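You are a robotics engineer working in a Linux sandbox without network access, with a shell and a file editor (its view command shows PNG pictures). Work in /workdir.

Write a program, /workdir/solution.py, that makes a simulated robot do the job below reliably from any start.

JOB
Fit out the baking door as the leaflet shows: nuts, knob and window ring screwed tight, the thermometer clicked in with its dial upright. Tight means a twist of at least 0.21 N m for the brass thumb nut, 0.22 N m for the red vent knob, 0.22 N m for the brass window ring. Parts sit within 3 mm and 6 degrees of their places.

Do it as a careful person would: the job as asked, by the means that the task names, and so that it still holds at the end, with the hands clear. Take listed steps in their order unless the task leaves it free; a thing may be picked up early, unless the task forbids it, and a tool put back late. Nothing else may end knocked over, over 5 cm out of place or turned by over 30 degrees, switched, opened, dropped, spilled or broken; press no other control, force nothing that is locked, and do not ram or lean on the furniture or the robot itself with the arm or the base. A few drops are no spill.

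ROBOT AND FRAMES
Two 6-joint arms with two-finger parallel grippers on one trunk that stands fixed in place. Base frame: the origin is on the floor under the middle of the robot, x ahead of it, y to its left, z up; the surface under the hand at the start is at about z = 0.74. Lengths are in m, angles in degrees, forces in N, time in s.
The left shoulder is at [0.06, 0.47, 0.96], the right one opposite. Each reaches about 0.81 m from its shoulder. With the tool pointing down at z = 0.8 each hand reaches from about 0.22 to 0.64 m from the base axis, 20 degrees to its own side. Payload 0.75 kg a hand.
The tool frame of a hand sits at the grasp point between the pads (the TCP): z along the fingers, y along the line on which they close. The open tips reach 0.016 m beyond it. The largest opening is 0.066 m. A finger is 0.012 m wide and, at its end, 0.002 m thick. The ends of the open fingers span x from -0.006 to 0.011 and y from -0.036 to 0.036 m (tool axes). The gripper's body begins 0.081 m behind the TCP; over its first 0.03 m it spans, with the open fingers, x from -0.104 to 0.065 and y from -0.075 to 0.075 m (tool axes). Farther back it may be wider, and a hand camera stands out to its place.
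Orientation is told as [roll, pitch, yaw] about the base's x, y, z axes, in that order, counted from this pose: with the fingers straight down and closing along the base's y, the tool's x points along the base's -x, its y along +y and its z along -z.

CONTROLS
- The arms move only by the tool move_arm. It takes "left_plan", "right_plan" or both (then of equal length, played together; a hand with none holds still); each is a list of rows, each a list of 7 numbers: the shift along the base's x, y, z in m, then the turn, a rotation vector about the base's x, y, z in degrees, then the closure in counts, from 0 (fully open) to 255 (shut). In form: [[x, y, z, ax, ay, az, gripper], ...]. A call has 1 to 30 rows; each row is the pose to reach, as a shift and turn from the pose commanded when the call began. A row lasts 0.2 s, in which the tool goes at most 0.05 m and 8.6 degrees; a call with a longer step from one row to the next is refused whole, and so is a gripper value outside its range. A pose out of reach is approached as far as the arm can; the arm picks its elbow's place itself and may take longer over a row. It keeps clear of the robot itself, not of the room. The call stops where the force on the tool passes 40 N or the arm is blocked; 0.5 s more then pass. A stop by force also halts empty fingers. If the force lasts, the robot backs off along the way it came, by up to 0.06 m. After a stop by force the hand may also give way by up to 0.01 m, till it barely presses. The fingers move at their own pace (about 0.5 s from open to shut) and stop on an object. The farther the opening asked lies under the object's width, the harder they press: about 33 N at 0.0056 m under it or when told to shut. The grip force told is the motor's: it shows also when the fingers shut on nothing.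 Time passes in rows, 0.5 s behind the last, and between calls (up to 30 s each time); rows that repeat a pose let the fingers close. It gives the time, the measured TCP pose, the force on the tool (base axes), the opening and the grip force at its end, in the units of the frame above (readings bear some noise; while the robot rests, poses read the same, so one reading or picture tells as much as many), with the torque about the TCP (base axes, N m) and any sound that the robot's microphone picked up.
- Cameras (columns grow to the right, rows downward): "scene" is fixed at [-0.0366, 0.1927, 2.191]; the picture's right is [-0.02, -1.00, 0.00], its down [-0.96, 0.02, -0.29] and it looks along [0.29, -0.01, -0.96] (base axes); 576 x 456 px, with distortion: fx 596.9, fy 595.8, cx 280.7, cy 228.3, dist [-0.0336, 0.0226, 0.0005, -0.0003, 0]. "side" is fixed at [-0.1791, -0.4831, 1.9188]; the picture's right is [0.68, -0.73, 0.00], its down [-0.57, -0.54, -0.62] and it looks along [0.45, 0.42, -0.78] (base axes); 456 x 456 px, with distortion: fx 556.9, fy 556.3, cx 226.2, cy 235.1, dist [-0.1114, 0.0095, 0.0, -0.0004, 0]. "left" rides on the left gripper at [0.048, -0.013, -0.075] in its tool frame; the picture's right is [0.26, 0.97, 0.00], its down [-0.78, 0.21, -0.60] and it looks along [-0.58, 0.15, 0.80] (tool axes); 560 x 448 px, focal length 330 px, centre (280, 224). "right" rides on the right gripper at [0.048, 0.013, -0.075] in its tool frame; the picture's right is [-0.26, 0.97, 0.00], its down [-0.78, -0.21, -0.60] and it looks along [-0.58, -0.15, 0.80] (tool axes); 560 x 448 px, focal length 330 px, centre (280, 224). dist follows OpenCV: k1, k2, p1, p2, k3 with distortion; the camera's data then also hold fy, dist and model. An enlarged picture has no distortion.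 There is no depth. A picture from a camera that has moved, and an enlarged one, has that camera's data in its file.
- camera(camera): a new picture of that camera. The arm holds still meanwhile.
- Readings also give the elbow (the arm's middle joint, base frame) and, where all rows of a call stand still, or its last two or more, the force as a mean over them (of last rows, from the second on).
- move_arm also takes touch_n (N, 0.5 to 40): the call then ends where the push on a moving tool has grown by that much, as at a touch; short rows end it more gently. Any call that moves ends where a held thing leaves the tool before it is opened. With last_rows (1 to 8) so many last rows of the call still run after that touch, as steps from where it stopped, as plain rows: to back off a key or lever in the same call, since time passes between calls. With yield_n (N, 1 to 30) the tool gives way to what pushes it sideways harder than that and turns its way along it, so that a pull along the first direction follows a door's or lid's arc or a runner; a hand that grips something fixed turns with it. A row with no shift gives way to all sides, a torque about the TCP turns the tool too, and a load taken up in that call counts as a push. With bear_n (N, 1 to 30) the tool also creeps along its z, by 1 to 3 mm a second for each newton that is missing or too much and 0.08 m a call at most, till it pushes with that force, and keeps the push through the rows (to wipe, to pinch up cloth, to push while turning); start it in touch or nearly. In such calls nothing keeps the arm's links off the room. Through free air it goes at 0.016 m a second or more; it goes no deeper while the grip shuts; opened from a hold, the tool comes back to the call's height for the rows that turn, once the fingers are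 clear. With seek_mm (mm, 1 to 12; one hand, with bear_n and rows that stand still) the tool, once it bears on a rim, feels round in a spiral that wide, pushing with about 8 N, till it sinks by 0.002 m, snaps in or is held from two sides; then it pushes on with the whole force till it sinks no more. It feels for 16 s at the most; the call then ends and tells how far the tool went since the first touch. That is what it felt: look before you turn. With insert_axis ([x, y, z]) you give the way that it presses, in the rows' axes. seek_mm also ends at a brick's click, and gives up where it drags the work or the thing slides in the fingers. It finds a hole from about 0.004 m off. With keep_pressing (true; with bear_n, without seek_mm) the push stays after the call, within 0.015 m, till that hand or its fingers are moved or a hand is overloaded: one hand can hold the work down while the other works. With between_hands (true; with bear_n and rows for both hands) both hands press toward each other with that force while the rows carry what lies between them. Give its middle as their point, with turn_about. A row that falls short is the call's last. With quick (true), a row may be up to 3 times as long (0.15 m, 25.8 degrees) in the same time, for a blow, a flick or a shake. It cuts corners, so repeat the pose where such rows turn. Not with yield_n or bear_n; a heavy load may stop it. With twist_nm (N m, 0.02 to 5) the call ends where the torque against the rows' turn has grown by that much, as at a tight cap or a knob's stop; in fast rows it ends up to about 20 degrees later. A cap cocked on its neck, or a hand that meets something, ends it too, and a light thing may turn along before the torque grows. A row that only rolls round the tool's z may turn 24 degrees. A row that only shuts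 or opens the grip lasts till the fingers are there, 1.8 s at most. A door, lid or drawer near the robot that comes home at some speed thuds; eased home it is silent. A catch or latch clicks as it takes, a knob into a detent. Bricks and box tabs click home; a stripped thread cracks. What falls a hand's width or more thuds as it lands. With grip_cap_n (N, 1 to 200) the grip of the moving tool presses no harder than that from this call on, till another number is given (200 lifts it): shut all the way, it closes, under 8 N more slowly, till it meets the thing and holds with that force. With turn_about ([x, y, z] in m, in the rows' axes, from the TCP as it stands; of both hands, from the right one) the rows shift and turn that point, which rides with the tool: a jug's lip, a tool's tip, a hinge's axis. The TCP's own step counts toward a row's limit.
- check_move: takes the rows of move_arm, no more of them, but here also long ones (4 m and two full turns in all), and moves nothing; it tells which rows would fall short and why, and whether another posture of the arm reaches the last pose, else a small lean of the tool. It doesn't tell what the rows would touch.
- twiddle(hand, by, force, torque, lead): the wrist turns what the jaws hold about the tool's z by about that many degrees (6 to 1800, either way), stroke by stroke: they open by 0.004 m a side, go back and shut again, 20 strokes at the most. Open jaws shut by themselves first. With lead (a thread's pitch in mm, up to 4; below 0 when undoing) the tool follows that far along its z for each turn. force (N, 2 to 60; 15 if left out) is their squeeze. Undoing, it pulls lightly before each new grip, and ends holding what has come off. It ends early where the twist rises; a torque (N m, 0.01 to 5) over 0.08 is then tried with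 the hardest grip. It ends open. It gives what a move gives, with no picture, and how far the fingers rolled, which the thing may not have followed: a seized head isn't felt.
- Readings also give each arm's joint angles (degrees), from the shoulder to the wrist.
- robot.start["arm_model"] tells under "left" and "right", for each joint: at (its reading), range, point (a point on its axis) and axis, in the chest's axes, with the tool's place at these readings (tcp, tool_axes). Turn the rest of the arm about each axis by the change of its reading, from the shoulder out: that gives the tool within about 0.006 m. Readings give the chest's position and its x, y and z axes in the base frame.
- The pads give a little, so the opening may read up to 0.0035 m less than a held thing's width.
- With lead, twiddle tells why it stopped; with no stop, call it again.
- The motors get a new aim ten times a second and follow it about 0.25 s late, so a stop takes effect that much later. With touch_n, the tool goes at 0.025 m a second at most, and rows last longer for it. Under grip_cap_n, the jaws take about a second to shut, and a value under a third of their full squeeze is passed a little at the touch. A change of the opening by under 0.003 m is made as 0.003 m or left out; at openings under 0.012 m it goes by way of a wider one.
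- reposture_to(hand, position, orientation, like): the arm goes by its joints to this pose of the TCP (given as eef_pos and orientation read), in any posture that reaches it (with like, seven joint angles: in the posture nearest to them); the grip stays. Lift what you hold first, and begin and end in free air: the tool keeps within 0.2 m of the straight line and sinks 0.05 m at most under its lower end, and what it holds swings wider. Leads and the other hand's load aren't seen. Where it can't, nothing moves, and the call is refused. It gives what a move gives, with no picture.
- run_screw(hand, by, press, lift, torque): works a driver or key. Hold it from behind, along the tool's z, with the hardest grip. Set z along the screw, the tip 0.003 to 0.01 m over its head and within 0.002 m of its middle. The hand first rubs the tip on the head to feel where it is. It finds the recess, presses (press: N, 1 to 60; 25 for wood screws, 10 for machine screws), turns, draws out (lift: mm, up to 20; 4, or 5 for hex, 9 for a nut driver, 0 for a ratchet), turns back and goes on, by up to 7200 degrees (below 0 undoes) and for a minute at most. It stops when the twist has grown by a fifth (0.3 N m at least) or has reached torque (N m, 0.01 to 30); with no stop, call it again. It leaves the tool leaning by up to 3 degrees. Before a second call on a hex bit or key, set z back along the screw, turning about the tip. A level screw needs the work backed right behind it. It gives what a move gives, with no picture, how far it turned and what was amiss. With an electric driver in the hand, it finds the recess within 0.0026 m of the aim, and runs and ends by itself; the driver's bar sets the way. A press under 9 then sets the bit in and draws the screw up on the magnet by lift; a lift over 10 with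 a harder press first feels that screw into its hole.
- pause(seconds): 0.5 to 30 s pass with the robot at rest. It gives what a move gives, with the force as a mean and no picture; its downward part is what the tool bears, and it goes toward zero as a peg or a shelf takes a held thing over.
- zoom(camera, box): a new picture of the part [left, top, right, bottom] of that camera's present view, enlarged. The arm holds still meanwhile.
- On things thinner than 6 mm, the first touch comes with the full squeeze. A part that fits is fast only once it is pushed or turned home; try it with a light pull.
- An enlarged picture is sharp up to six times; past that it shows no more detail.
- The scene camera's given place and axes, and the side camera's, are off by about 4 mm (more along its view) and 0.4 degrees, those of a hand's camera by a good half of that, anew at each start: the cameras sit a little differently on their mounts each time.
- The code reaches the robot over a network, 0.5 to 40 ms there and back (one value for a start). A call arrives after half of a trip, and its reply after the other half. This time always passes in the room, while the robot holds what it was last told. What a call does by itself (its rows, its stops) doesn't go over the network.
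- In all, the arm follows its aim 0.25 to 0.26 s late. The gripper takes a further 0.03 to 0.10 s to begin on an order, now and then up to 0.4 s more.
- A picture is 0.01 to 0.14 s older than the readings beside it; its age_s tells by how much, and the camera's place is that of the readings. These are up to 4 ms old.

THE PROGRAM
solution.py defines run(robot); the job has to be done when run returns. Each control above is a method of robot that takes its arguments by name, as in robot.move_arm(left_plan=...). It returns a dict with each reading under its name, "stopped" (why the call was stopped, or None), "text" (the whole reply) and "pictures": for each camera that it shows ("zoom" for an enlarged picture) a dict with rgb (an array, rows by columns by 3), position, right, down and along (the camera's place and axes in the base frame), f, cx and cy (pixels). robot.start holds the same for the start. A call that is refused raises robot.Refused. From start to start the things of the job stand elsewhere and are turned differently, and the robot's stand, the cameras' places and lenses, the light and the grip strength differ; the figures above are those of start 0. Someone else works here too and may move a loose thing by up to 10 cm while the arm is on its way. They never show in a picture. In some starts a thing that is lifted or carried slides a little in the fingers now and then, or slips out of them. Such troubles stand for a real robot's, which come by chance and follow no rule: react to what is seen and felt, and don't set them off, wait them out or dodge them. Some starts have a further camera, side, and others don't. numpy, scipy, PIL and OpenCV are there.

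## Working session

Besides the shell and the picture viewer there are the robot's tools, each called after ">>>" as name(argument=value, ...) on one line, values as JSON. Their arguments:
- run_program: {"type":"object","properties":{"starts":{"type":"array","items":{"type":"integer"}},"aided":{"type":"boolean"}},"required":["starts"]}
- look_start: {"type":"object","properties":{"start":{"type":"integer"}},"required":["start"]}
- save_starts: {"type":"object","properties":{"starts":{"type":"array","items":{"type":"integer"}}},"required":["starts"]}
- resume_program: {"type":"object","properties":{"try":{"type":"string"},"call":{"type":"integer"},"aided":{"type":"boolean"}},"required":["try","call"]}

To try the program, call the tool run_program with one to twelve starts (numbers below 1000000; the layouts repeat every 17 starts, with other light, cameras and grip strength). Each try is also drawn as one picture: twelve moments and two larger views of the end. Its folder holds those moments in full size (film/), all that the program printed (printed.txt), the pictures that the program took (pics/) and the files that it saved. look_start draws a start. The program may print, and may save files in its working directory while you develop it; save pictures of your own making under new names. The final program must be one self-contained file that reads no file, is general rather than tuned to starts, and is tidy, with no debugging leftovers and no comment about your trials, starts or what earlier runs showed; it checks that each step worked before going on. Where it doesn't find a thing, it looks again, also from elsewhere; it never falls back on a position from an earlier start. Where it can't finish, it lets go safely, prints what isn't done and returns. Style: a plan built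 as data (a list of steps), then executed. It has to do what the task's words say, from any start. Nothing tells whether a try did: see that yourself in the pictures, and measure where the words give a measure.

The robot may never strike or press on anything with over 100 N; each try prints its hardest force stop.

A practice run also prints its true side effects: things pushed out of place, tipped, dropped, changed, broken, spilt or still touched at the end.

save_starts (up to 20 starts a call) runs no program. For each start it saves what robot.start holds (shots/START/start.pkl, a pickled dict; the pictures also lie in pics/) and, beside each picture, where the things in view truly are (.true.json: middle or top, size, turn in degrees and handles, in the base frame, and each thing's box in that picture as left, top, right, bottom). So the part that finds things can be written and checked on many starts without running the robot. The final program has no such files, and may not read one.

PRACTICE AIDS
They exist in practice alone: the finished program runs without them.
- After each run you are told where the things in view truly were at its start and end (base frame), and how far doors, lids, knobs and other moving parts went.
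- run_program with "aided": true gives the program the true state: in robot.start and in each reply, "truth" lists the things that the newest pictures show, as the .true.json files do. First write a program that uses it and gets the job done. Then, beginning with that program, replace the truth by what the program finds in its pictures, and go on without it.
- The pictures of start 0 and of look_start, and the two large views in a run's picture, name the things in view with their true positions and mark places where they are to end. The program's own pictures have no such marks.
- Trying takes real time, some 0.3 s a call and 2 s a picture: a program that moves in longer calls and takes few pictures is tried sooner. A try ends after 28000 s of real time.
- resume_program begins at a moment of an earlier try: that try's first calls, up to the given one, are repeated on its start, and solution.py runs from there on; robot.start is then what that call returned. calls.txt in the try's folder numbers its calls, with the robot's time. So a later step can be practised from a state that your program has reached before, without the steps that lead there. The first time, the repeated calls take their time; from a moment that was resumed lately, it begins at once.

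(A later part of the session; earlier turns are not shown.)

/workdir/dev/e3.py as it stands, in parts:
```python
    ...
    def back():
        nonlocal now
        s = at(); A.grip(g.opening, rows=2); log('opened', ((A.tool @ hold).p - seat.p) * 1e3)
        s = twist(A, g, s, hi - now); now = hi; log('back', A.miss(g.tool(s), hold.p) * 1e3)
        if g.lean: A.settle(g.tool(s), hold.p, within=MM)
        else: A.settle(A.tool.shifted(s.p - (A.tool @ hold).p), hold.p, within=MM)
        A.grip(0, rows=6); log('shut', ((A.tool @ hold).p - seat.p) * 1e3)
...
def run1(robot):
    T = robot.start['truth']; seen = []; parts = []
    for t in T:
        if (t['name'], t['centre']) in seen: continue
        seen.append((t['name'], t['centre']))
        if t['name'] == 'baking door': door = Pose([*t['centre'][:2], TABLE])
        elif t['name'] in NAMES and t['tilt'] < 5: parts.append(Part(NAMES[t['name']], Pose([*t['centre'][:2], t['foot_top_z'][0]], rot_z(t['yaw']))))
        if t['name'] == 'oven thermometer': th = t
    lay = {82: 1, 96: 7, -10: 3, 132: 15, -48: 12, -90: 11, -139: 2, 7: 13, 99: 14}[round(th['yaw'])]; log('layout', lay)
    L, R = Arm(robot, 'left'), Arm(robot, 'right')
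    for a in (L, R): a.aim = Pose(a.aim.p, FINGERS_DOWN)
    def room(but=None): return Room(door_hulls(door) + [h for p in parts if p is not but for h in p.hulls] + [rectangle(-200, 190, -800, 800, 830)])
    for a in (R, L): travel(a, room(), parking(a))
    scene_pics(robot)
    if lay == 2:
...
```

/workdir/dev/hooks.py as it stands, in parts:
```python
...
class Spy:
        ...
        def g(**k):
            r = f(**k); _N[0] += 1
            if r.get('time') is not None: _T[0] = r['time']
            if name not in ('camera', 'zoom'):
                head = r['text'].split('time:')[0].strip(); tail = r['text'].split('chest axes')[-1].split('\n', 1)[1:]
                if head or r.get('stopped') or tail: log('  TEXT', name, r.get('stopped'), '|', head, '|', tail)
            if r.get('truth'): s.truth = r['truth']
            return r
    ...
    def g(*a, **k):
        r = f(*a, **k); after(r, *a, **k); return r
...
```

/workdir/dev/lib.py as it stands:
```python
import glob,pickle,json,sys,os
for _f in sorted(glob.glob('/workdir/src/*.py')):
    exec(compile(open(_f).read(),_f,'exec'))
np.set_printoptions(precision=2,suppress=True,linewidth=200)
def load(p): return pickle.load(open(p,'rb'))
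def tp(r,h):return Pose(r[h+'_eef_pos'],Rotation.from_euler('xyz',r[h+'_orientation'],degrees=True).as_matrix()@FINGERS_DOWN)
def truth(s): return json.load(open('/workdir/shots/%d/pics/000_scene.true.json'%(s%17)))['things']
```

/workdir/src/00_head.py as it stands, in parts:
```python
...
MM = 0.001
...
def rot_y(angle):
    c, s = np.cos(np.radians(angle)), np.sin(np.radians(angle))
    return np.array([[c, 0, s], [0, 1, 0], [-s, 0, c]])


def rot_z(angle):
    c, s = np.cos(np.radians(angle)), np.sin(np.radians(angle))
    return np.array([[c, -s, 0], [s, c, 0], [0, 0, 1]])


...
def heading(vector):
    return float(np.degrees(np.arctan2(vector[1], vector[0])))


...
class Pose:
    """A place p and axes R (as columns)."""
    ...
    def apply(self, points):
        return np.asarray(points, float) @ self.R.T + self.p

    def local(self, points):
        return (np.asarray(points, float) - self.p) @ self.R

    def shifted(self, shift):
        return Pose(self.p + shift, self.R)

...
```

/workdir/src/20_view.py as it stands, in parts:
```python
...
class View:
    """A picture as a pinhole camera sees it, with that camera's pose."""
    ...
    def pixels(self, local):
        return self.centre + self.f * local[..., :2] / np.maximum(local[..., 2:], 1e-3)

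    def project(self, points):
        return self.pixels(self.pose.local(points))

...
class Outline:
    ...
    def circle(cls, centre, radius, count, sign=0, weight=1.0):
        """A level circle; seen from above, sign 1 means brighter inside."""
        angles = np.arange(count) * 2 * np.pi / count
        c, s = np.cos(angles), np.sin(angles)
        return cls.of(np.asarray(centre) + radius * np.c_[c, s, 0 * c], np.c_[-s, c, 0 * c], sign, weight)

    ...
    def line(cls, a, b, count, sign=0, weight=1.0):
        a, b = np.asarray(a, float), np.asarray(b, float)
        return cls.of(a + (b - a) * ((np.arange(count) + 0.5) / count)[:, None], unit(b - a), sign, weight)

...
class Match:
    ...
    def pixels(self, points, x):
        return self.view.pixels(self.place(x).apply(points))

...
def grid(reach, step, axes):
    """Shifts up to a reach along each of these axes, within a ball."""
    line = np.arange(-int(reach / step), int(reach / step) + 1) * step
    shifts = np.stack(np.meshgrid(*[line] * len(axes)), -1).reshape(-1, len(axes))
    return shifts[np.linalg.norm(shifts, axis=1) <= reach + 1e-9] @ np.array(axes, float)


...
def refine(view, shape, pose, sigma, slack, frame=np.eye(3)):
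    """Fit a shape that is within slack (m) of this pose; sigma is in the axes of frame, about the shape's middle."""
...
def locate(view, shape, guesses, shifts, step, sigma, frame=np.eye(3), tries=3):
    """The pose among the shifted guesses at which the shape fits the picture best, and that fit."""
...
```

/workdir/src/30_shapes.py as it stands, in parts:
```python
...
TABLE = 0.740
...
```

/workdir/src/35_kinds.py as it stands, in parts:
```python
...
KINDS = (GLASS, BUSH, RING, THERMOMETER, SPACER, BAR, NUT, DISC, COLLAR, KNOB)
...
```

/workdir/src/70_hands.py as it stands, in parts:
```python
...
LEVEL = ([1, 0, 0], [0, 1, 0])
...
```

View /workdir/start0/pics/000_scene.png

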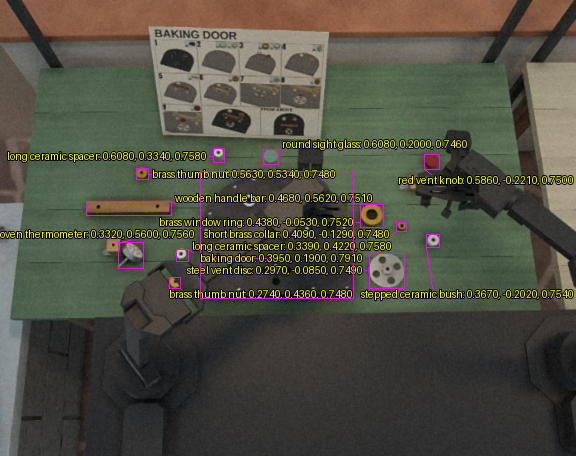

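```bash
cd /workdir
python3 - <<'E'
import pickle,cv2,numpy as np
rows=[]
for s in (12,3):
    P=pickle.load(open(f'runs/008_start{s}/pics.pkl','rb'))
    ims=[]
    for tag,p in P:
        im=cv2.imdecode(np.frombuffer(p['rgb'],np.uint8),1);print(s,tag,im.shape,round(p['f']),np.round(p['position'],2),p.get('dist'))
        if tag=='tile':ims.append(cv2.resize(im,(520,int(520*im.shape[0]/im.shape[1]))))
    h=max(i.shape[0] for i in ims);rows.append(np.hstack([cv2.copyMakeBorder(i,0,h-i.shape[0],0,0,0) for i in ims[::-1]]))
cv2.imwrite('/tmp/m1.png',np.vstack(rows)[...,::-1])
E
```

```text
12 scene (456, 576, 3) 597 [-0.1   0.01  2.18] [-0.0336  0.0226  0.0005 -0.0003  0.    ]
12 tile (454, 576, 3) 1126 [-0.1   0.01  2.18] None
12 tile (454, 576, 3) 1156 [-0.1   0.01  2.18] None
12 tile (454, 576, 3) 1175 [-0.1   0.01  2.18] None
3 scene (456, 576, 3) 399 [0.46 0.2  1.92] [-0.0336  0.0226  0.0005 -0.0003  0.    ]
3 tile (454, 576, 3) 718 [0.46 0.2  1.92] None
3 tile (454, 576, 3) 683 [0.46 0.2  1.92] None
3 tile (454, 576, 3) 742 [0.46 0.2  1.92] None
```

View /tmp/m1.png

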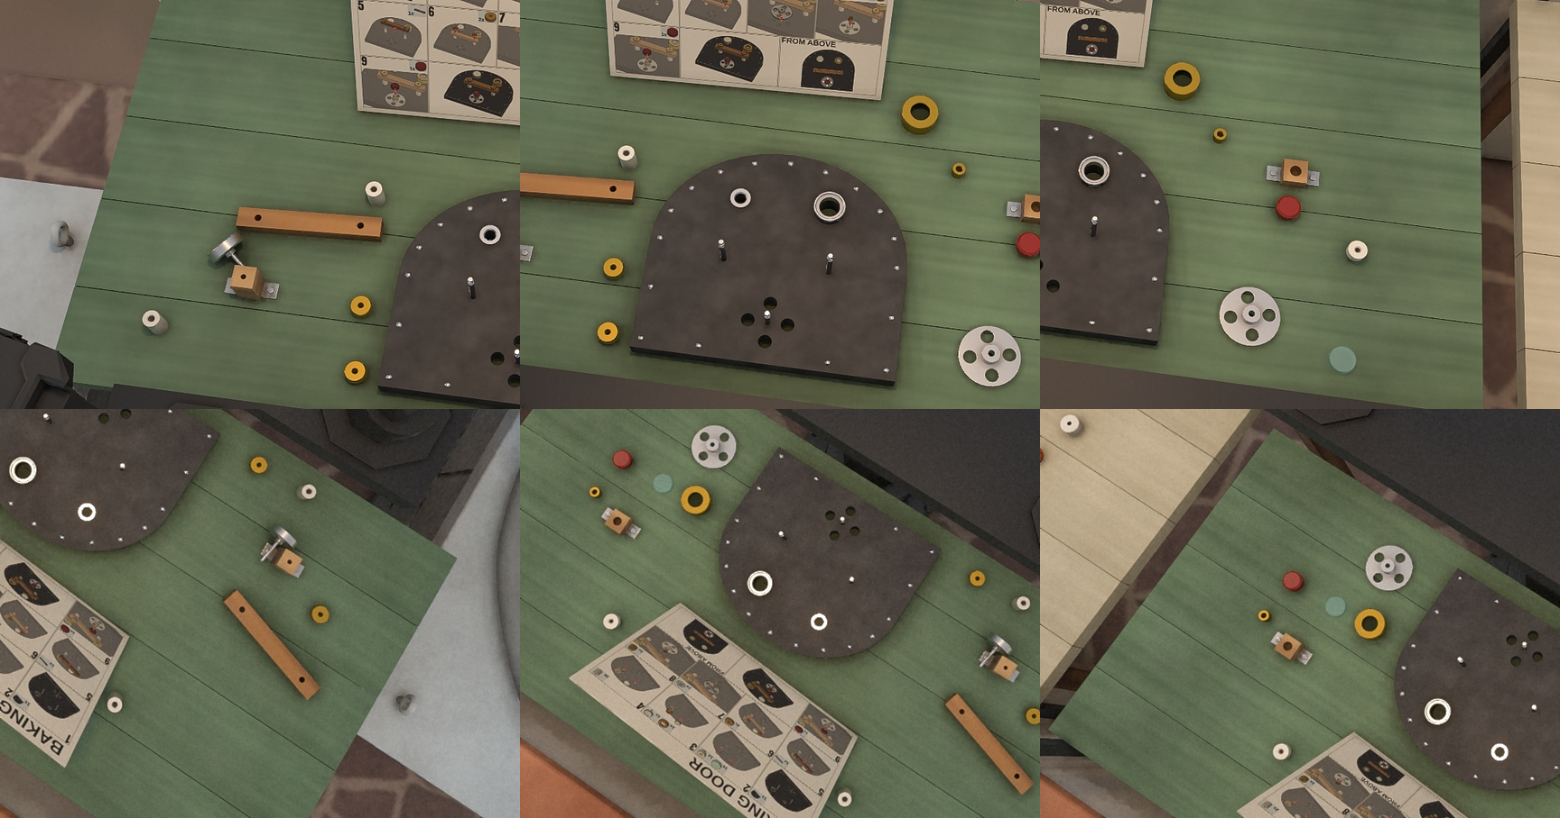

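```bash
cd /workdir; cat > dev/c1.py <<'E'
exec(open('/workdir/dev/lib.py').read())
def view_of(e):
    rgb=cv2.imdecode(np.frombuffer(e['png'],np.uint8),1)
    v=View(dict(rgb=rgb,f=e['f'],cx=e['c'][0]+.5,cy=e['c'][1]+.5,position=e['p'],right=e['R'][:,0],down=e['R'][:,1],along=e['R'][:,2]))
    h,w=rgb.shape[:2];v.free=np.unpackbits(e['free'])[:h*w].reshape(h,w).copy();return v
def crop(v,c,r,S=380,pts=None,good=None,gain=1.3):
    k=S/2/r;im=cv2.warpAffine(v.rgb,np.array([[k,0,S/2-c[0]*k],[0,k,S/2-c[1]*k]]),(S,S),flags=cv2.INTER_CUBIC);im=np.clip(im*gain,0,255).astype(np.uint8)
    if pts is not None:
        for i,p in enumerate((pts-c)*k+S/2):cv2.circle(im,tuple(int(a) for a in np.round(p)),1,(0,0,255) if good is None or good[i] else (255,0,0),-1)
    return im
def sheet(L,cols,f='/tmp/m1.png'):
    L=L+[L[0]*0]*(-len(L)%cols);cv2.imwrite(f,np.vstack([np.hstack(L[i:i+cols]) for i in range(0,len(L),cols)])[...,::-1])
E
python3 - <<'E'
exec(open('/workdir/dev/c1.py').read())
L=[]
for s in (12,11,2):
  for e in load(f'runs/008_start{s}/rec.pkl'):
    print(s,e['tag'],e['n'],e['pp'].round(3),round(e['f']),end=' | ')
    if e['tag']=='thermo':
        v=view_of(e);L.append(cv2.resize(np.clip(v.rgb*1.3,0,255).astype(np.uint8),(390,312),interpolation=cv2.INTER_AREA))
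sheet(L,4)
E
```

```text
12 spacer 27 [0.29 0.6  0.74] 1049 | 12 spacer 31 [0.29 0.6  0.74] 1056 | 12 spacer 36 [0.29 0.6  0.74] 971 | 12 thumb nut 40 [0.26 0.31 0.74] 961 | 12 thumb nut 44 [0.26 0.31 0.74] 953 | 12 thumb nut 49 [0.26 0.31 0.74] 917 | 12 thermo 54 [0.4  0.51 0.75] 566 | 12 thermo 58 [0.4  0.51 0.75] 536 | 12 thermo 63 [0.4  0.51 0.75] 591 | 12 vent disc 85 [ 0.3  -0.23  0.74] 545 | 12 vent disc 89 [ 0.3  -0.23  0.74] 527 | 12 vent disc 94 [ 0.3  -0.23  0.74] 538 | 12 sight glass 98 [ 0.25 -0.36  0.74] 885 | 12 sight glass 102 [ 0.25 -0.36  0.74] 876 | 12 sight glass 107 [ 0.25 -0.36  0.74] 838 | 12 bush 111 [ 0.41 -0.37  0.74] 1002 | 12 bush 115 [ 0.41 -0.37  0.74] 1003 | 12 bush 120 [ 0.41 -0.37  0.74] 934 | 12 vent knob 124 [ 0.47 -0.27  0.74] 912 | 12 vent knob 128 [ 0.47 -0.27  0.74] 914 | 12 vent knob 133 [ 0.47 -0.27  0.74] 858 | 11 thermo 27 [0.46 0.48 0.77] 549 | 11 thermo 30 [0.46 0.48 0.77] 528 | 11 thermo 34 [0.46 0.48 0.77] 593 | 2 thermo 42 [0.45 0.38 0.76] 561 | 2 thermo 46 [0.45 0.38 0.76] 572 | 2 thermo 51 [0.45 0.38 0.76] 594 | 
```

View /tmp/m1.png

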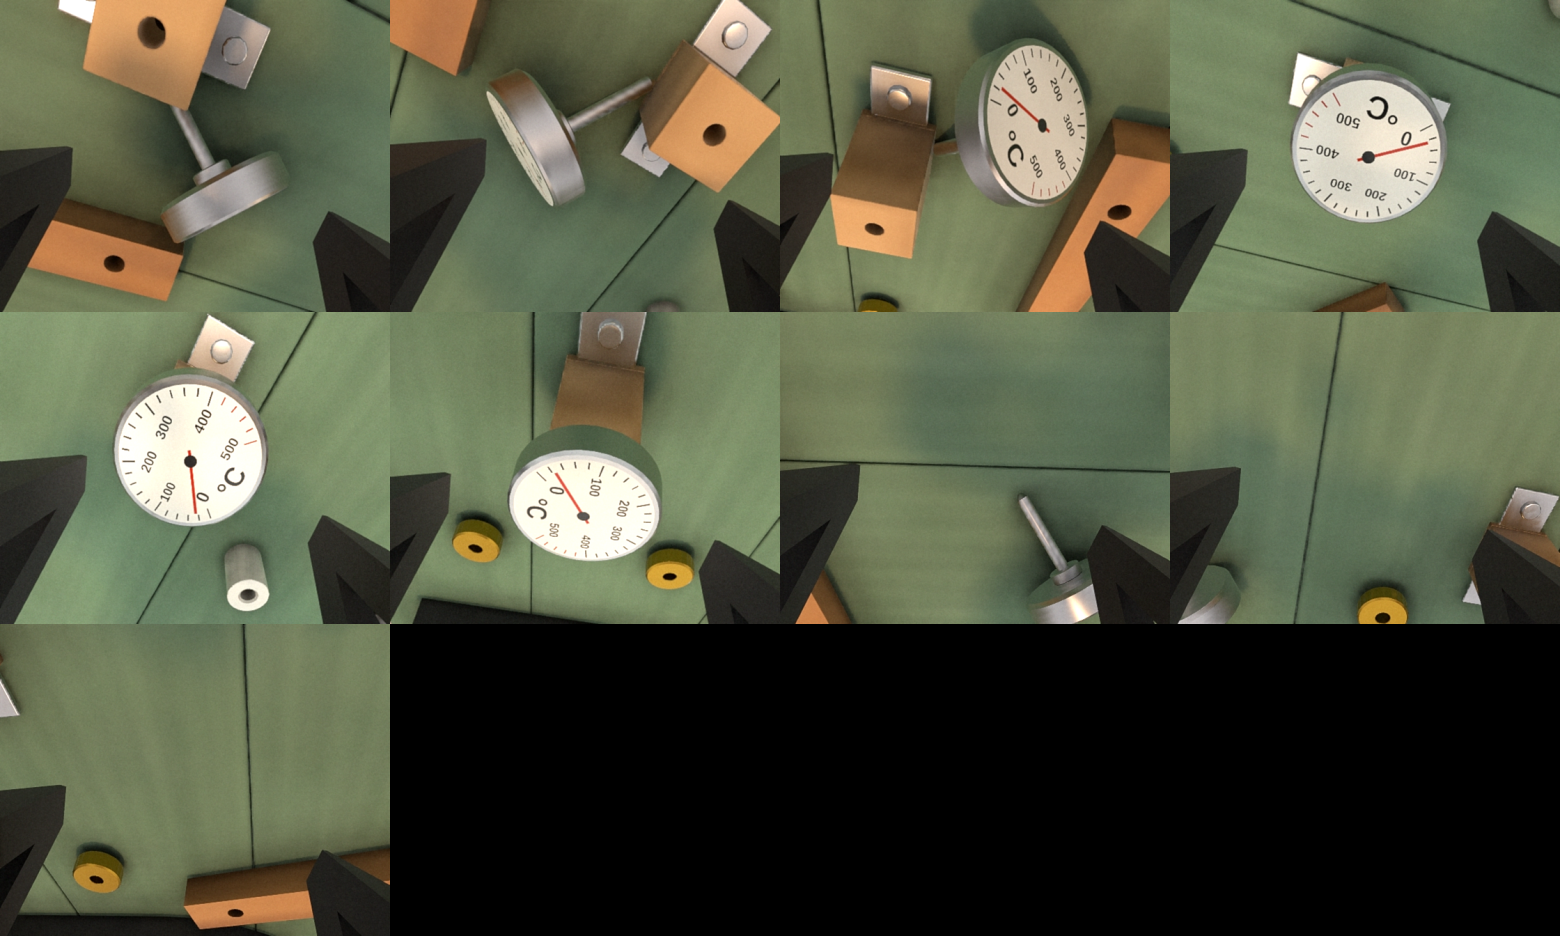

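```bash
cd /workdir; cat > dev/c2.py <<'E'
exec(open('/workdir/dev/c1.py').read())
K={k.name:k for k in KINDS}
L=[]
for e in load('runs/008_start12/rec.pkl'):
    if e['tag'] not in K:continue
    k=K[e['tag']];v=view_of(e)
    gs=[Pose([*e['pp'][:2],TABLE],rot_z(t)) for t in (range(0,90,6) if k.period else [0])]
    P,m=locate(v,k.shape,gs,grid(8*MM,MM,LEVEL),MM,[5,5,1.5,.3,.3,4])
    print(k.name,'share %.2f sc %.2f'%(m.share,m.scatter),(P.p-e['pp'])*1e3,P.p[2]*1e3)
    u=m.pixels(m.rows[:,:3],m.x);c=v.project(P.apply([0,0,k.shape.height/2]));L.append(crop(v,c,1.15*np.abs(u-c).max(),260,u,m.good))
sheet(L,6)
E
python3 dev/c2.py
```

```text
spacer share 0.87 sc 0.37 [ 0.48 -0.25 -0.39] 739.6132548265111
spacer share 0.89 sc 0.46 [ 0.06 -0.65 -0.29] 739.7059763908882
spacer share 0.87 sc 0.59 [ 1.21 -1.16 -0.68] 739.318418390904
thumb nut share 0.66 sc 0.55 [0.53 0.57 0.27] 740.2705754284557
thumb nut share 0.73 sc 0.59 [0.29 0.86 0.23] 740.232687879453
thumb nut share 0.62 sc 0.66 [0.45 0.56 0.65] 740.6511865369299
vent disc share 0.76 sc 0.53 [ 0.86 -0.02 -1.34] 738.6624490972785
vent disc share 0.77 sc 0.53 [ 0.81  0.51 -0.94] 739.0620605861926
vent disc share 0.87 sc 0.48 [ 1.49 -0.8  -0.68] 739.3155856211463
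sight glass share 0.72 sc 0.42 [ 0.95 -0.05 -1.37] 738.6268621719709
sight glass share 0.84 sc 0.42 [ 0.48  0.15 -1.49] 738.5082894089534
sight glass share 0.71 sc 0.35 [ 0.79 -1.15 -1.17] 738.8341926051202
bush share 0.81 sc 0.58 [1.03 0.91 0.76] 740.756188268541
bush share 0.79 sc 0.48 [0.7  1.13 0.53] 740.5284565146037
bush share 0.66 sc 0.49 [0.94 0.23 0.56] 740.5559304126864
vent knob share 0.87 sc 0.42 [0.86 1.24 0.76] 740.7647564331784
vent knob share 0.88 sc 0.45 [0.56 1.59 1.33] 741.3288202376243
vent knob share 0.78 sc 0.41 [1.01 0.55 0.81] 740.8132142572146
```

View /tmp/m1.png

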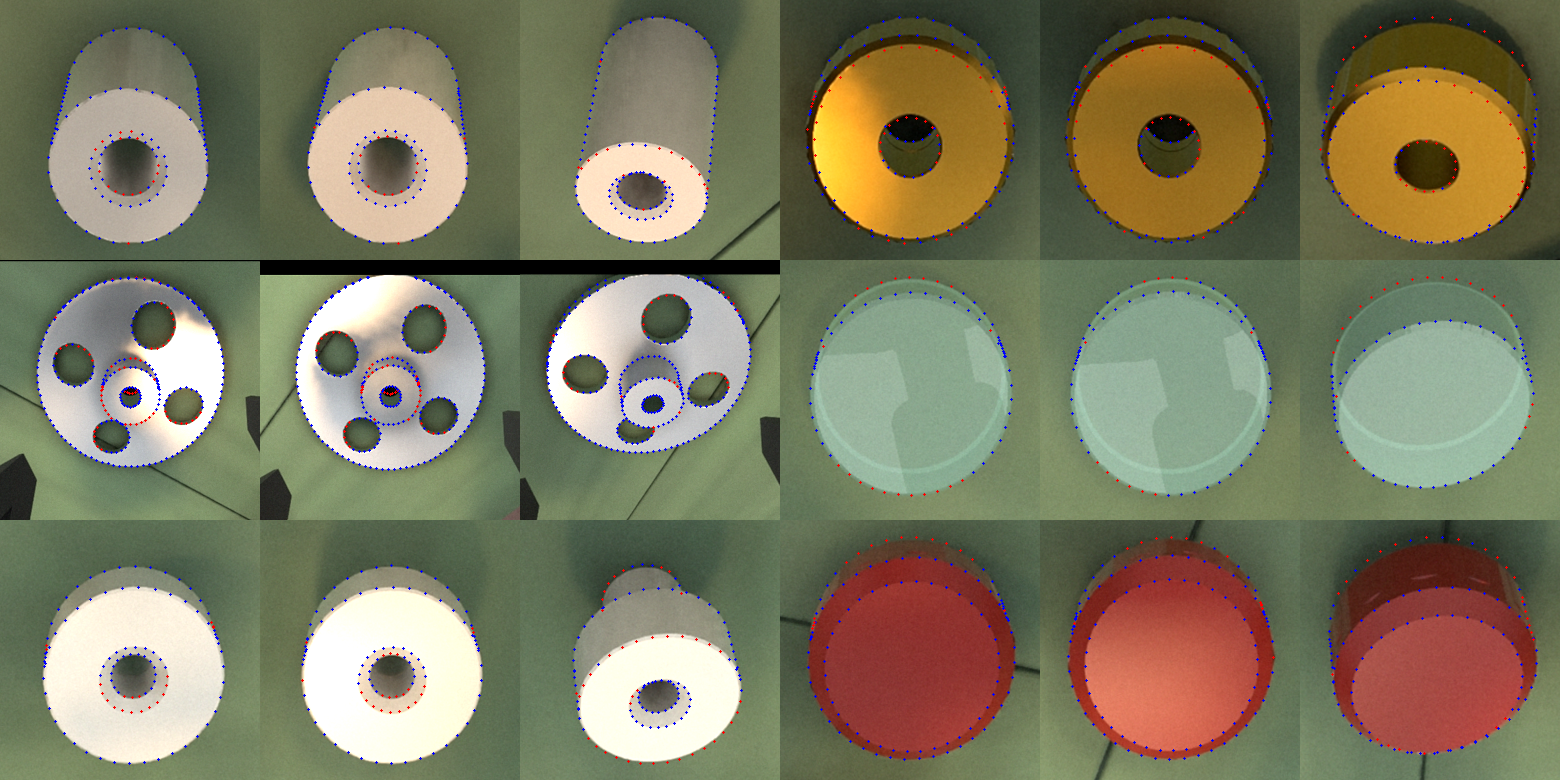

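```bash
cd /workdir; cat > dev/c3.py <<'E'
exec(open('/workdir/dev/c1.py').read())
K={k.name:k for k in KINDS}
V={}
for f in sorted(glob.glob('runs/00[678]*/rec.pkl')):
    for e in load(f):
        if e['tag'] in K:
            k=K[e['tag']];v=view_of(e)
            gs=[Pose([*e['pp'][:2],TABLE],rot_z(t)) for t in (range(0,90,6) if k.period else [0])]
            P,m=locate(v,k.shape,gs,grid(8*MM,MM,LEVEL),MM,[5,5,1.5,.3,.3,4]);V.setdefault(k.name,[]).append((v,P,1))
        elif e['tag']=='locate' and e['kind'] and e['good'] is not None and e['good'].mean()>.5:
            P=Pose(e['pp'],e['pR']);V.setdefault(e['kind'][0],[]).append((view_of(e),P,P.p[2]<.745))
T=Turned
FAM={
'spacer':(lambda a,b,c,R:T([(a,c),(b,0),(R,0),(R,36),(b,36),(a,36-c)]),[4.5,5.8,1.5,12]),
'thumb nut':(lambda a,b,R,c,d:T([(a,0),(7,0),(7,b),(R,b),(R,16-c),(R-d,16),(a,16)]),[4.3,5,14.8,1.2,1.2]),
'vent disc':(lambda a,t,h,r,p,R:T([(a,0),(R,0),(R,t),(h,t),(h,18),(a,18)],[(x*p,y*p,t,r) for x,y in((1,0),(0,1),(-1,0),(0,-1))]),[4.5,3,12.5,9.2,28,44]),
'sight glass':(lambda c,d,R,h:T([(0,0),(R-d,0),(R,c),(R,h),(0,h)]),[1,1,19,13]),
'bush':(lambda a,s,f,b,c,R:T([(a,0),(s,0),(s,f),(R,f),(R,28),(b,28),(a,28-c)]),[3.5,7.5,16,5.2,2,14]),
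'vent knob':(lambda b,R,c,d:T([(4.3,0),(7,0),(7,b),(R,b),(R,21-c),(R-d,21),(0,21)]),[5,17.8,3,3]),
'collar':(lambda a,b,c,R:T([(a,c),(b,0),(R,0),(R,16),(b,16),(a,16-c)]),[4.5,5.7,1.2,9.5]),
'window ring':(lambda R,c,d,a,u,z:T([(23.5,z),(R,z),(R,24-c),(R-d,24),(a,24),(a,u),(23.5,u)]),[27.8,1.4,1.4,14.5,15,0]),
}
def score(sh,vs,keep=False):
    s=0;out=[]
    for v,P,flat in vs:
        Q,m=refine(v,sh,P,[.7*MM*1e3]*3+([.2,.2,2] if flat else [2,2,2]),.5*MM)
        px=v.f/v.pose.local(P.p)[2]*MM
        s+=np.mean(np.exp(-.5*(m.miss/px/.25)**2)*m.good) if m.count else 0;out.append((v,Q,flat,m))
    return (s/len(vs),out) if keep else s/len(vs)
L=[]
for n in sys.argv[1:]:
    f,x=FAM[n];x=np.array(x,float);vs=V[n][:9];s0=score(f(*x),vs)
    for step in(.8,.4,.2):
        s,o=score(f(*x),vs,1);vs=[t[:3] for t in o];s=score(f(*x),vs)
        for i in range(len(x)):
            for sg in(1,-1):
                while 1:
                    y=x.copy();y[i]+=sg*step
                    t=score(f(*y),vs) if y[i]>=0 else 0
                    if t>s+.002:s,x=t,y
                    else:break
    s,o=score(f(*x),vs,1);print(n,len(vs),'%.2f->%.2f'%(s0,s),x,'z',np.array([Q.p[2]*1e3-740 for _,Q,fl,_ in o if fl]).round(1),flush=True)
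    for v,P,fl,m in o[-6:]:
        u=m.pixels(m.rows[:,:3],m.x);c=v.project(P.apply([0,0,f(*x).height/2]));L.append(crop(v,c,1.15*np.abs(u-c).max(),260,u,m.good))
sheet(L,6,'/tmp/m%d.png'%(1 if 'window ring' in sys.argv else 2))
E
export OMP_NUM_THREADS=1 OPENBLAS_NUM_THREADS=1; (python3 dev/c3.py 'window ring' collar 'thumb nut' 'vent knob' & python3 dev/c3.py spacer 'vent disc' 'sight glass' bush; wait)
```

```text
spacer 9 0.80->0.83 [ 4.5  5.8  1.1 12. ] z [-1.6 -2.1  0.5]
window ring 5 0.53->0.64 [28.2  2.2  1.4 14.9 15.   0.8] z [0.9 0.8]
vent disc 7 0.62->0.79 [ 4.5  4.  12.9  9.6 28.2 44. ] z [-3.6 -1.5 -1.2 -0.8]
sight glass 9 0.82->0.91 [ 1.2  1.4 19.  12.8] z [-2.9 -1.6 -1.3 -1.   0.1]
bush 3 0.71->0.87 [ 3.5  8.5 16.4  5.4  1.6 14. ] z [1.  0.8 0. ]Traceback (most recent call last):
  File "/workdir/dev/c3.py", line 32, in <module>
    f,x=FAM[n];x=np.array(x,float);vs=V[n][:9];s0=score(f(*x),vs)
                                      ~^^^
KeyError: 'collar'
```

View /tmp/m1.png

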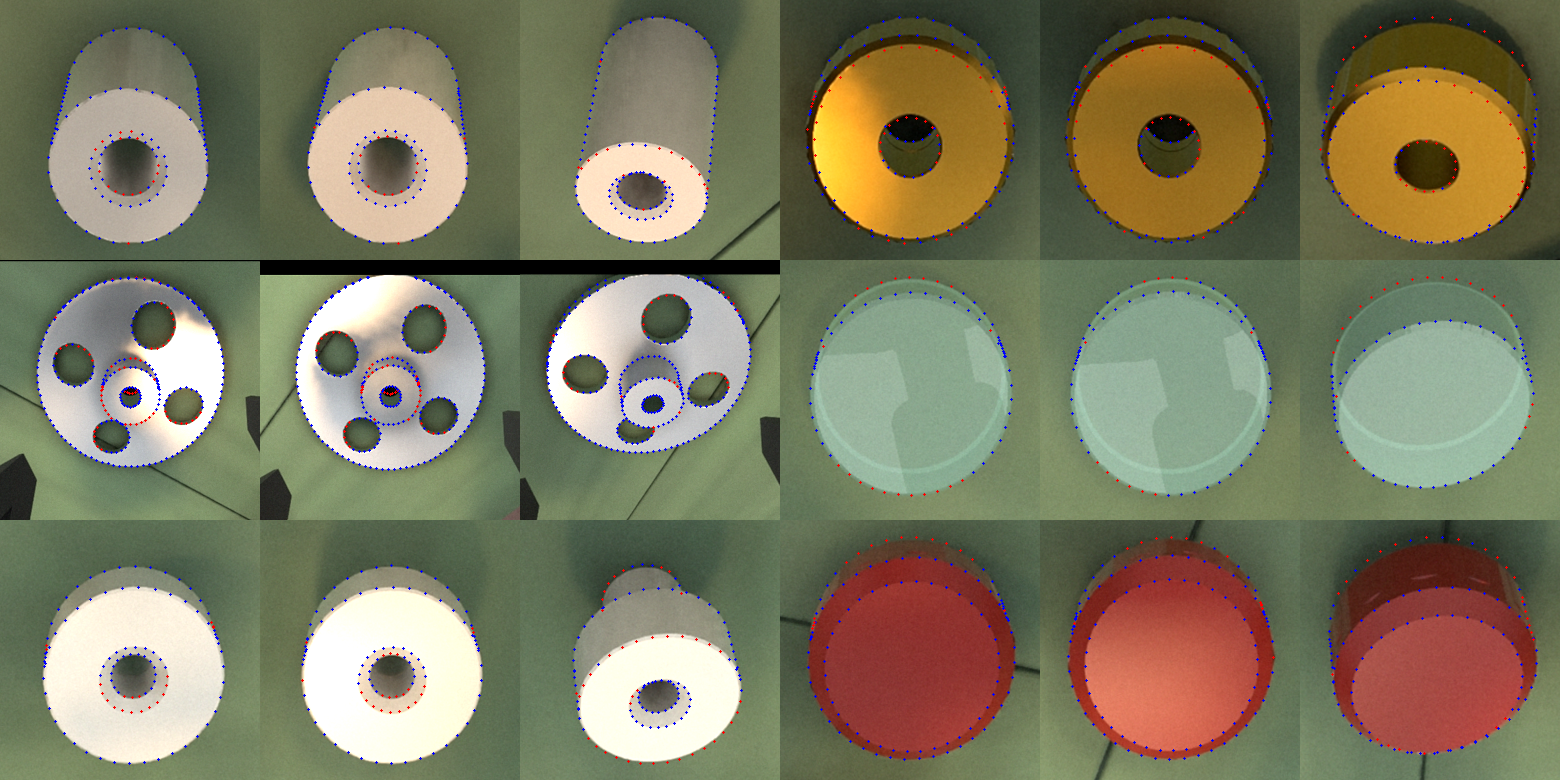

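```bash
cd /workdir; export OMP_NUM_THREADS=1 OPENBLAS_NUM_THREADS=1; python3 dev/c3.py 'window ring' 'thumb nut' 'vent knob'
```

```text
window ring 5 0.53->0.64 [28.2  2.2  1.4 14.9 15.   0.8] z [0.9 0.8]
thumb nut 9 0.61->0.74 [ 4.7  5.  14.8  1.6  0.8] z [0.7 3.1 0.8 1.9 0.6]
vent knob 9 0.79->0.92 [ 6.6 17.8  3.   3. ] z [-0.1  2.7  3.5]
```

View /tmp/m1.png

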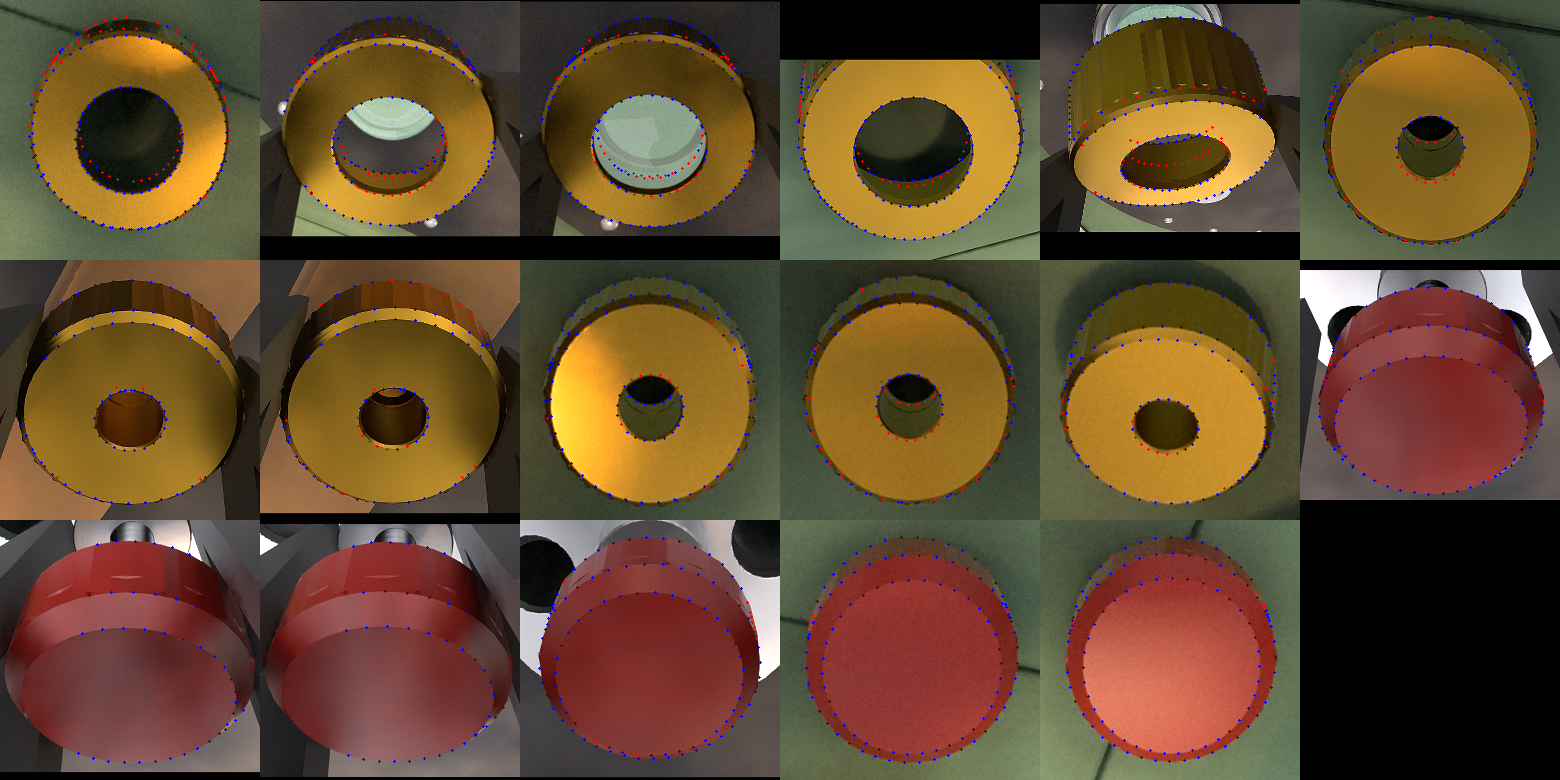

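```bash
cd /workdir; export OMP_NUM_THREADS=1 OPENBLAS_NUM_THREADS=1; python3 - <<'E'
import re
s=open('dev/c3.py').read()
s=re.sub(r"'window ring':.*\n","'window ring':(lambda R,c,d,a,u,i:T([(i,0),(R,0),(R,24-c),(R-d,24),(a,24),(a,u),(i,u)]),[27.8,1.6,1.4,14.9,20,23.5]),\n'thermometer':(lambda t,s,a,c,b,e,f,r:T([(0,0),(s,t),(s,a),(c,a),(c,b),(27,b),(27,65-e),(27-f,65),(0,65)]),[3,3,43,7,49,1.5,1.5,25]),\n",s)
s=s.replace("T=Turned\n","""T=Turned
V['window ring']=[(v,Pose(P.p,P.R if fl else np.eye(3)),fl) for v,P,fl in V['window ring']]
def lying(foot,az,tilt): return Pose(foot,rot_z(az)@rot_y(tilt))
sh=T([(0,0),(3,3),(3,43),(7,43),(7,49),(27,49),(27,63.5),(25.5,65),(0,65)]);V['thermometer']=[]
for s_ in (12,11):
  for e in load('runs/008_start%d/rec.pkl'%s_):
    if e['tag']!='thermo':continue
    v=view_of(e)
    if s_==11: P,m=locate(v,sh,[Pose([*e['pp'][:2],z]) for z in np.arange(.74,.76,.002)],grid(8*MM,MM,LEVEL),MM,[5,5,3,.3,.3,4])
    else:
        gs=[lying([0,0,TABLE+.001],az,64) for az in range(0,360,6)];gs=[g.shifted((e['pp']-g.apply([0,0,.035]))*[1,1,0]) for g in gs]
        P,m=locate(v,sh,gs,grid(20*MM,2*MM,LEVEL),2*MM,[5,5,2,3,3,4],tries=6)
    print(s_,m.share,P.p*1e3,P.tilt,heading(P.R[:,2]));V['thermometer'].append((v,P,s_==11))
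""")
open('dev/c3.py','w').write(s)
E
python3 dev/c3.py 'window ring' thermometer
```

```text
12 0.47560975609756095 [378.49 490.07 738.13] 67.06814085660858 48.8489920727833
12 0.75 [376.95 490.22 735.83] 64.13562184179496 52.248032243024426
12 0.6666666666666666 [376.71 486.81 740.74] 65.7046347343714 50.388458122196006
11 0.7172413793103448 [462.52 485.95 745.66] 0.04954974610292079 13.135816584544372
11 0.7310344827586207 [459.64 488.31 744.05] 0.13519581499970043 -79.53723315045256
11 0.6 [461.08 482.05 745.39] 0.20209317900714063 -92.83846752491941
window ring 5 0.51->0.67 [27.6  1.2  1.  14.9 20.8 24.3] z [1.7 1.6]
thermometer 6 0.53->0.64 [ 3.   3.  43.   8.2 50.8  0.3  1.5 25. ] z [5.4 2.6 4. ]
```

View /tmp/m1.png

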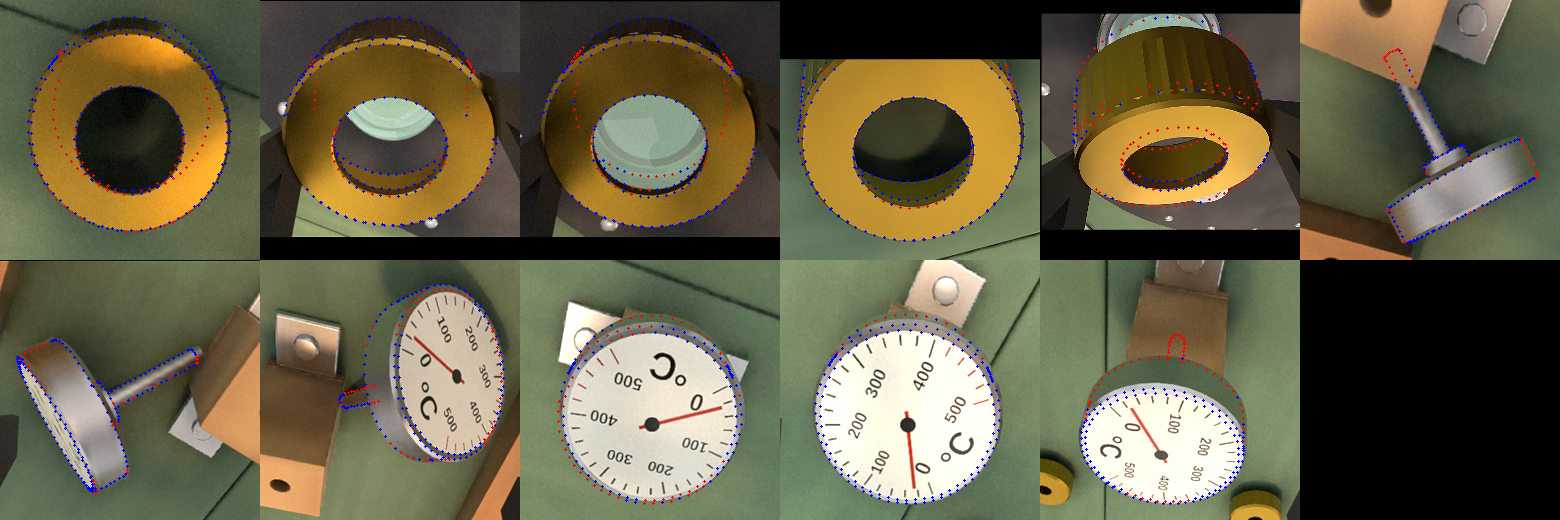

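```bash
cd /workdir; python3 - <<'E'
exec(open('/workdir/dev/c1.py').read())
L=[]
for s,sel in ((12,(54,58,63)),(11,(34,)),(2,(42,))):
  for e in load(f'runs/008_start{s}/rec.pkl'):
    if e['n'] in sel:
        v=view_of(e);im=np.clip(v.rgb*1.3,0,255).astype(np.uint8)
        for x in range(0,560,50):cv2.line(im,(x,0),(x,6),(255,255,0),1);cv2.putText(im,str(x),(x+2,16),0,.3,(255,255,0))
        for y in range(50,448,50):cv2.line(im,(0,y),(6,y),(255,255,0),1);cv2.putText(im,str(y),(8,y+3),0,.3,(255,255,0))
        L.append(im)
sheet(L,3)
for s in (11,12,2,3):
    print(s,[ (t['centre'],t['size'],t['yaw'],t['tilt'],t['foot_top_z']) for t in truth(s) if 'therm' in t['name']])
E
```

```text
11 [([0.46, 0.485, 0.778], [0.054, 0.054, 0.065], -90.0, 0, [0.746, 0.811])]
12 [([0.395, 0.511, 0.756], [0.054, 0.054, 0.065], -48.0, 64, [0.71, 0.802])]
2 [([0.453, 0.382, 0.767], [0.054, 0.054, 0.065], -139.0, 90, [0.74, 0.794])]
3 [([0.352, 0.455, 0.767], [0.054, 0.054, 0.065], -10.0, 90, [0.74, 0.794])]
```

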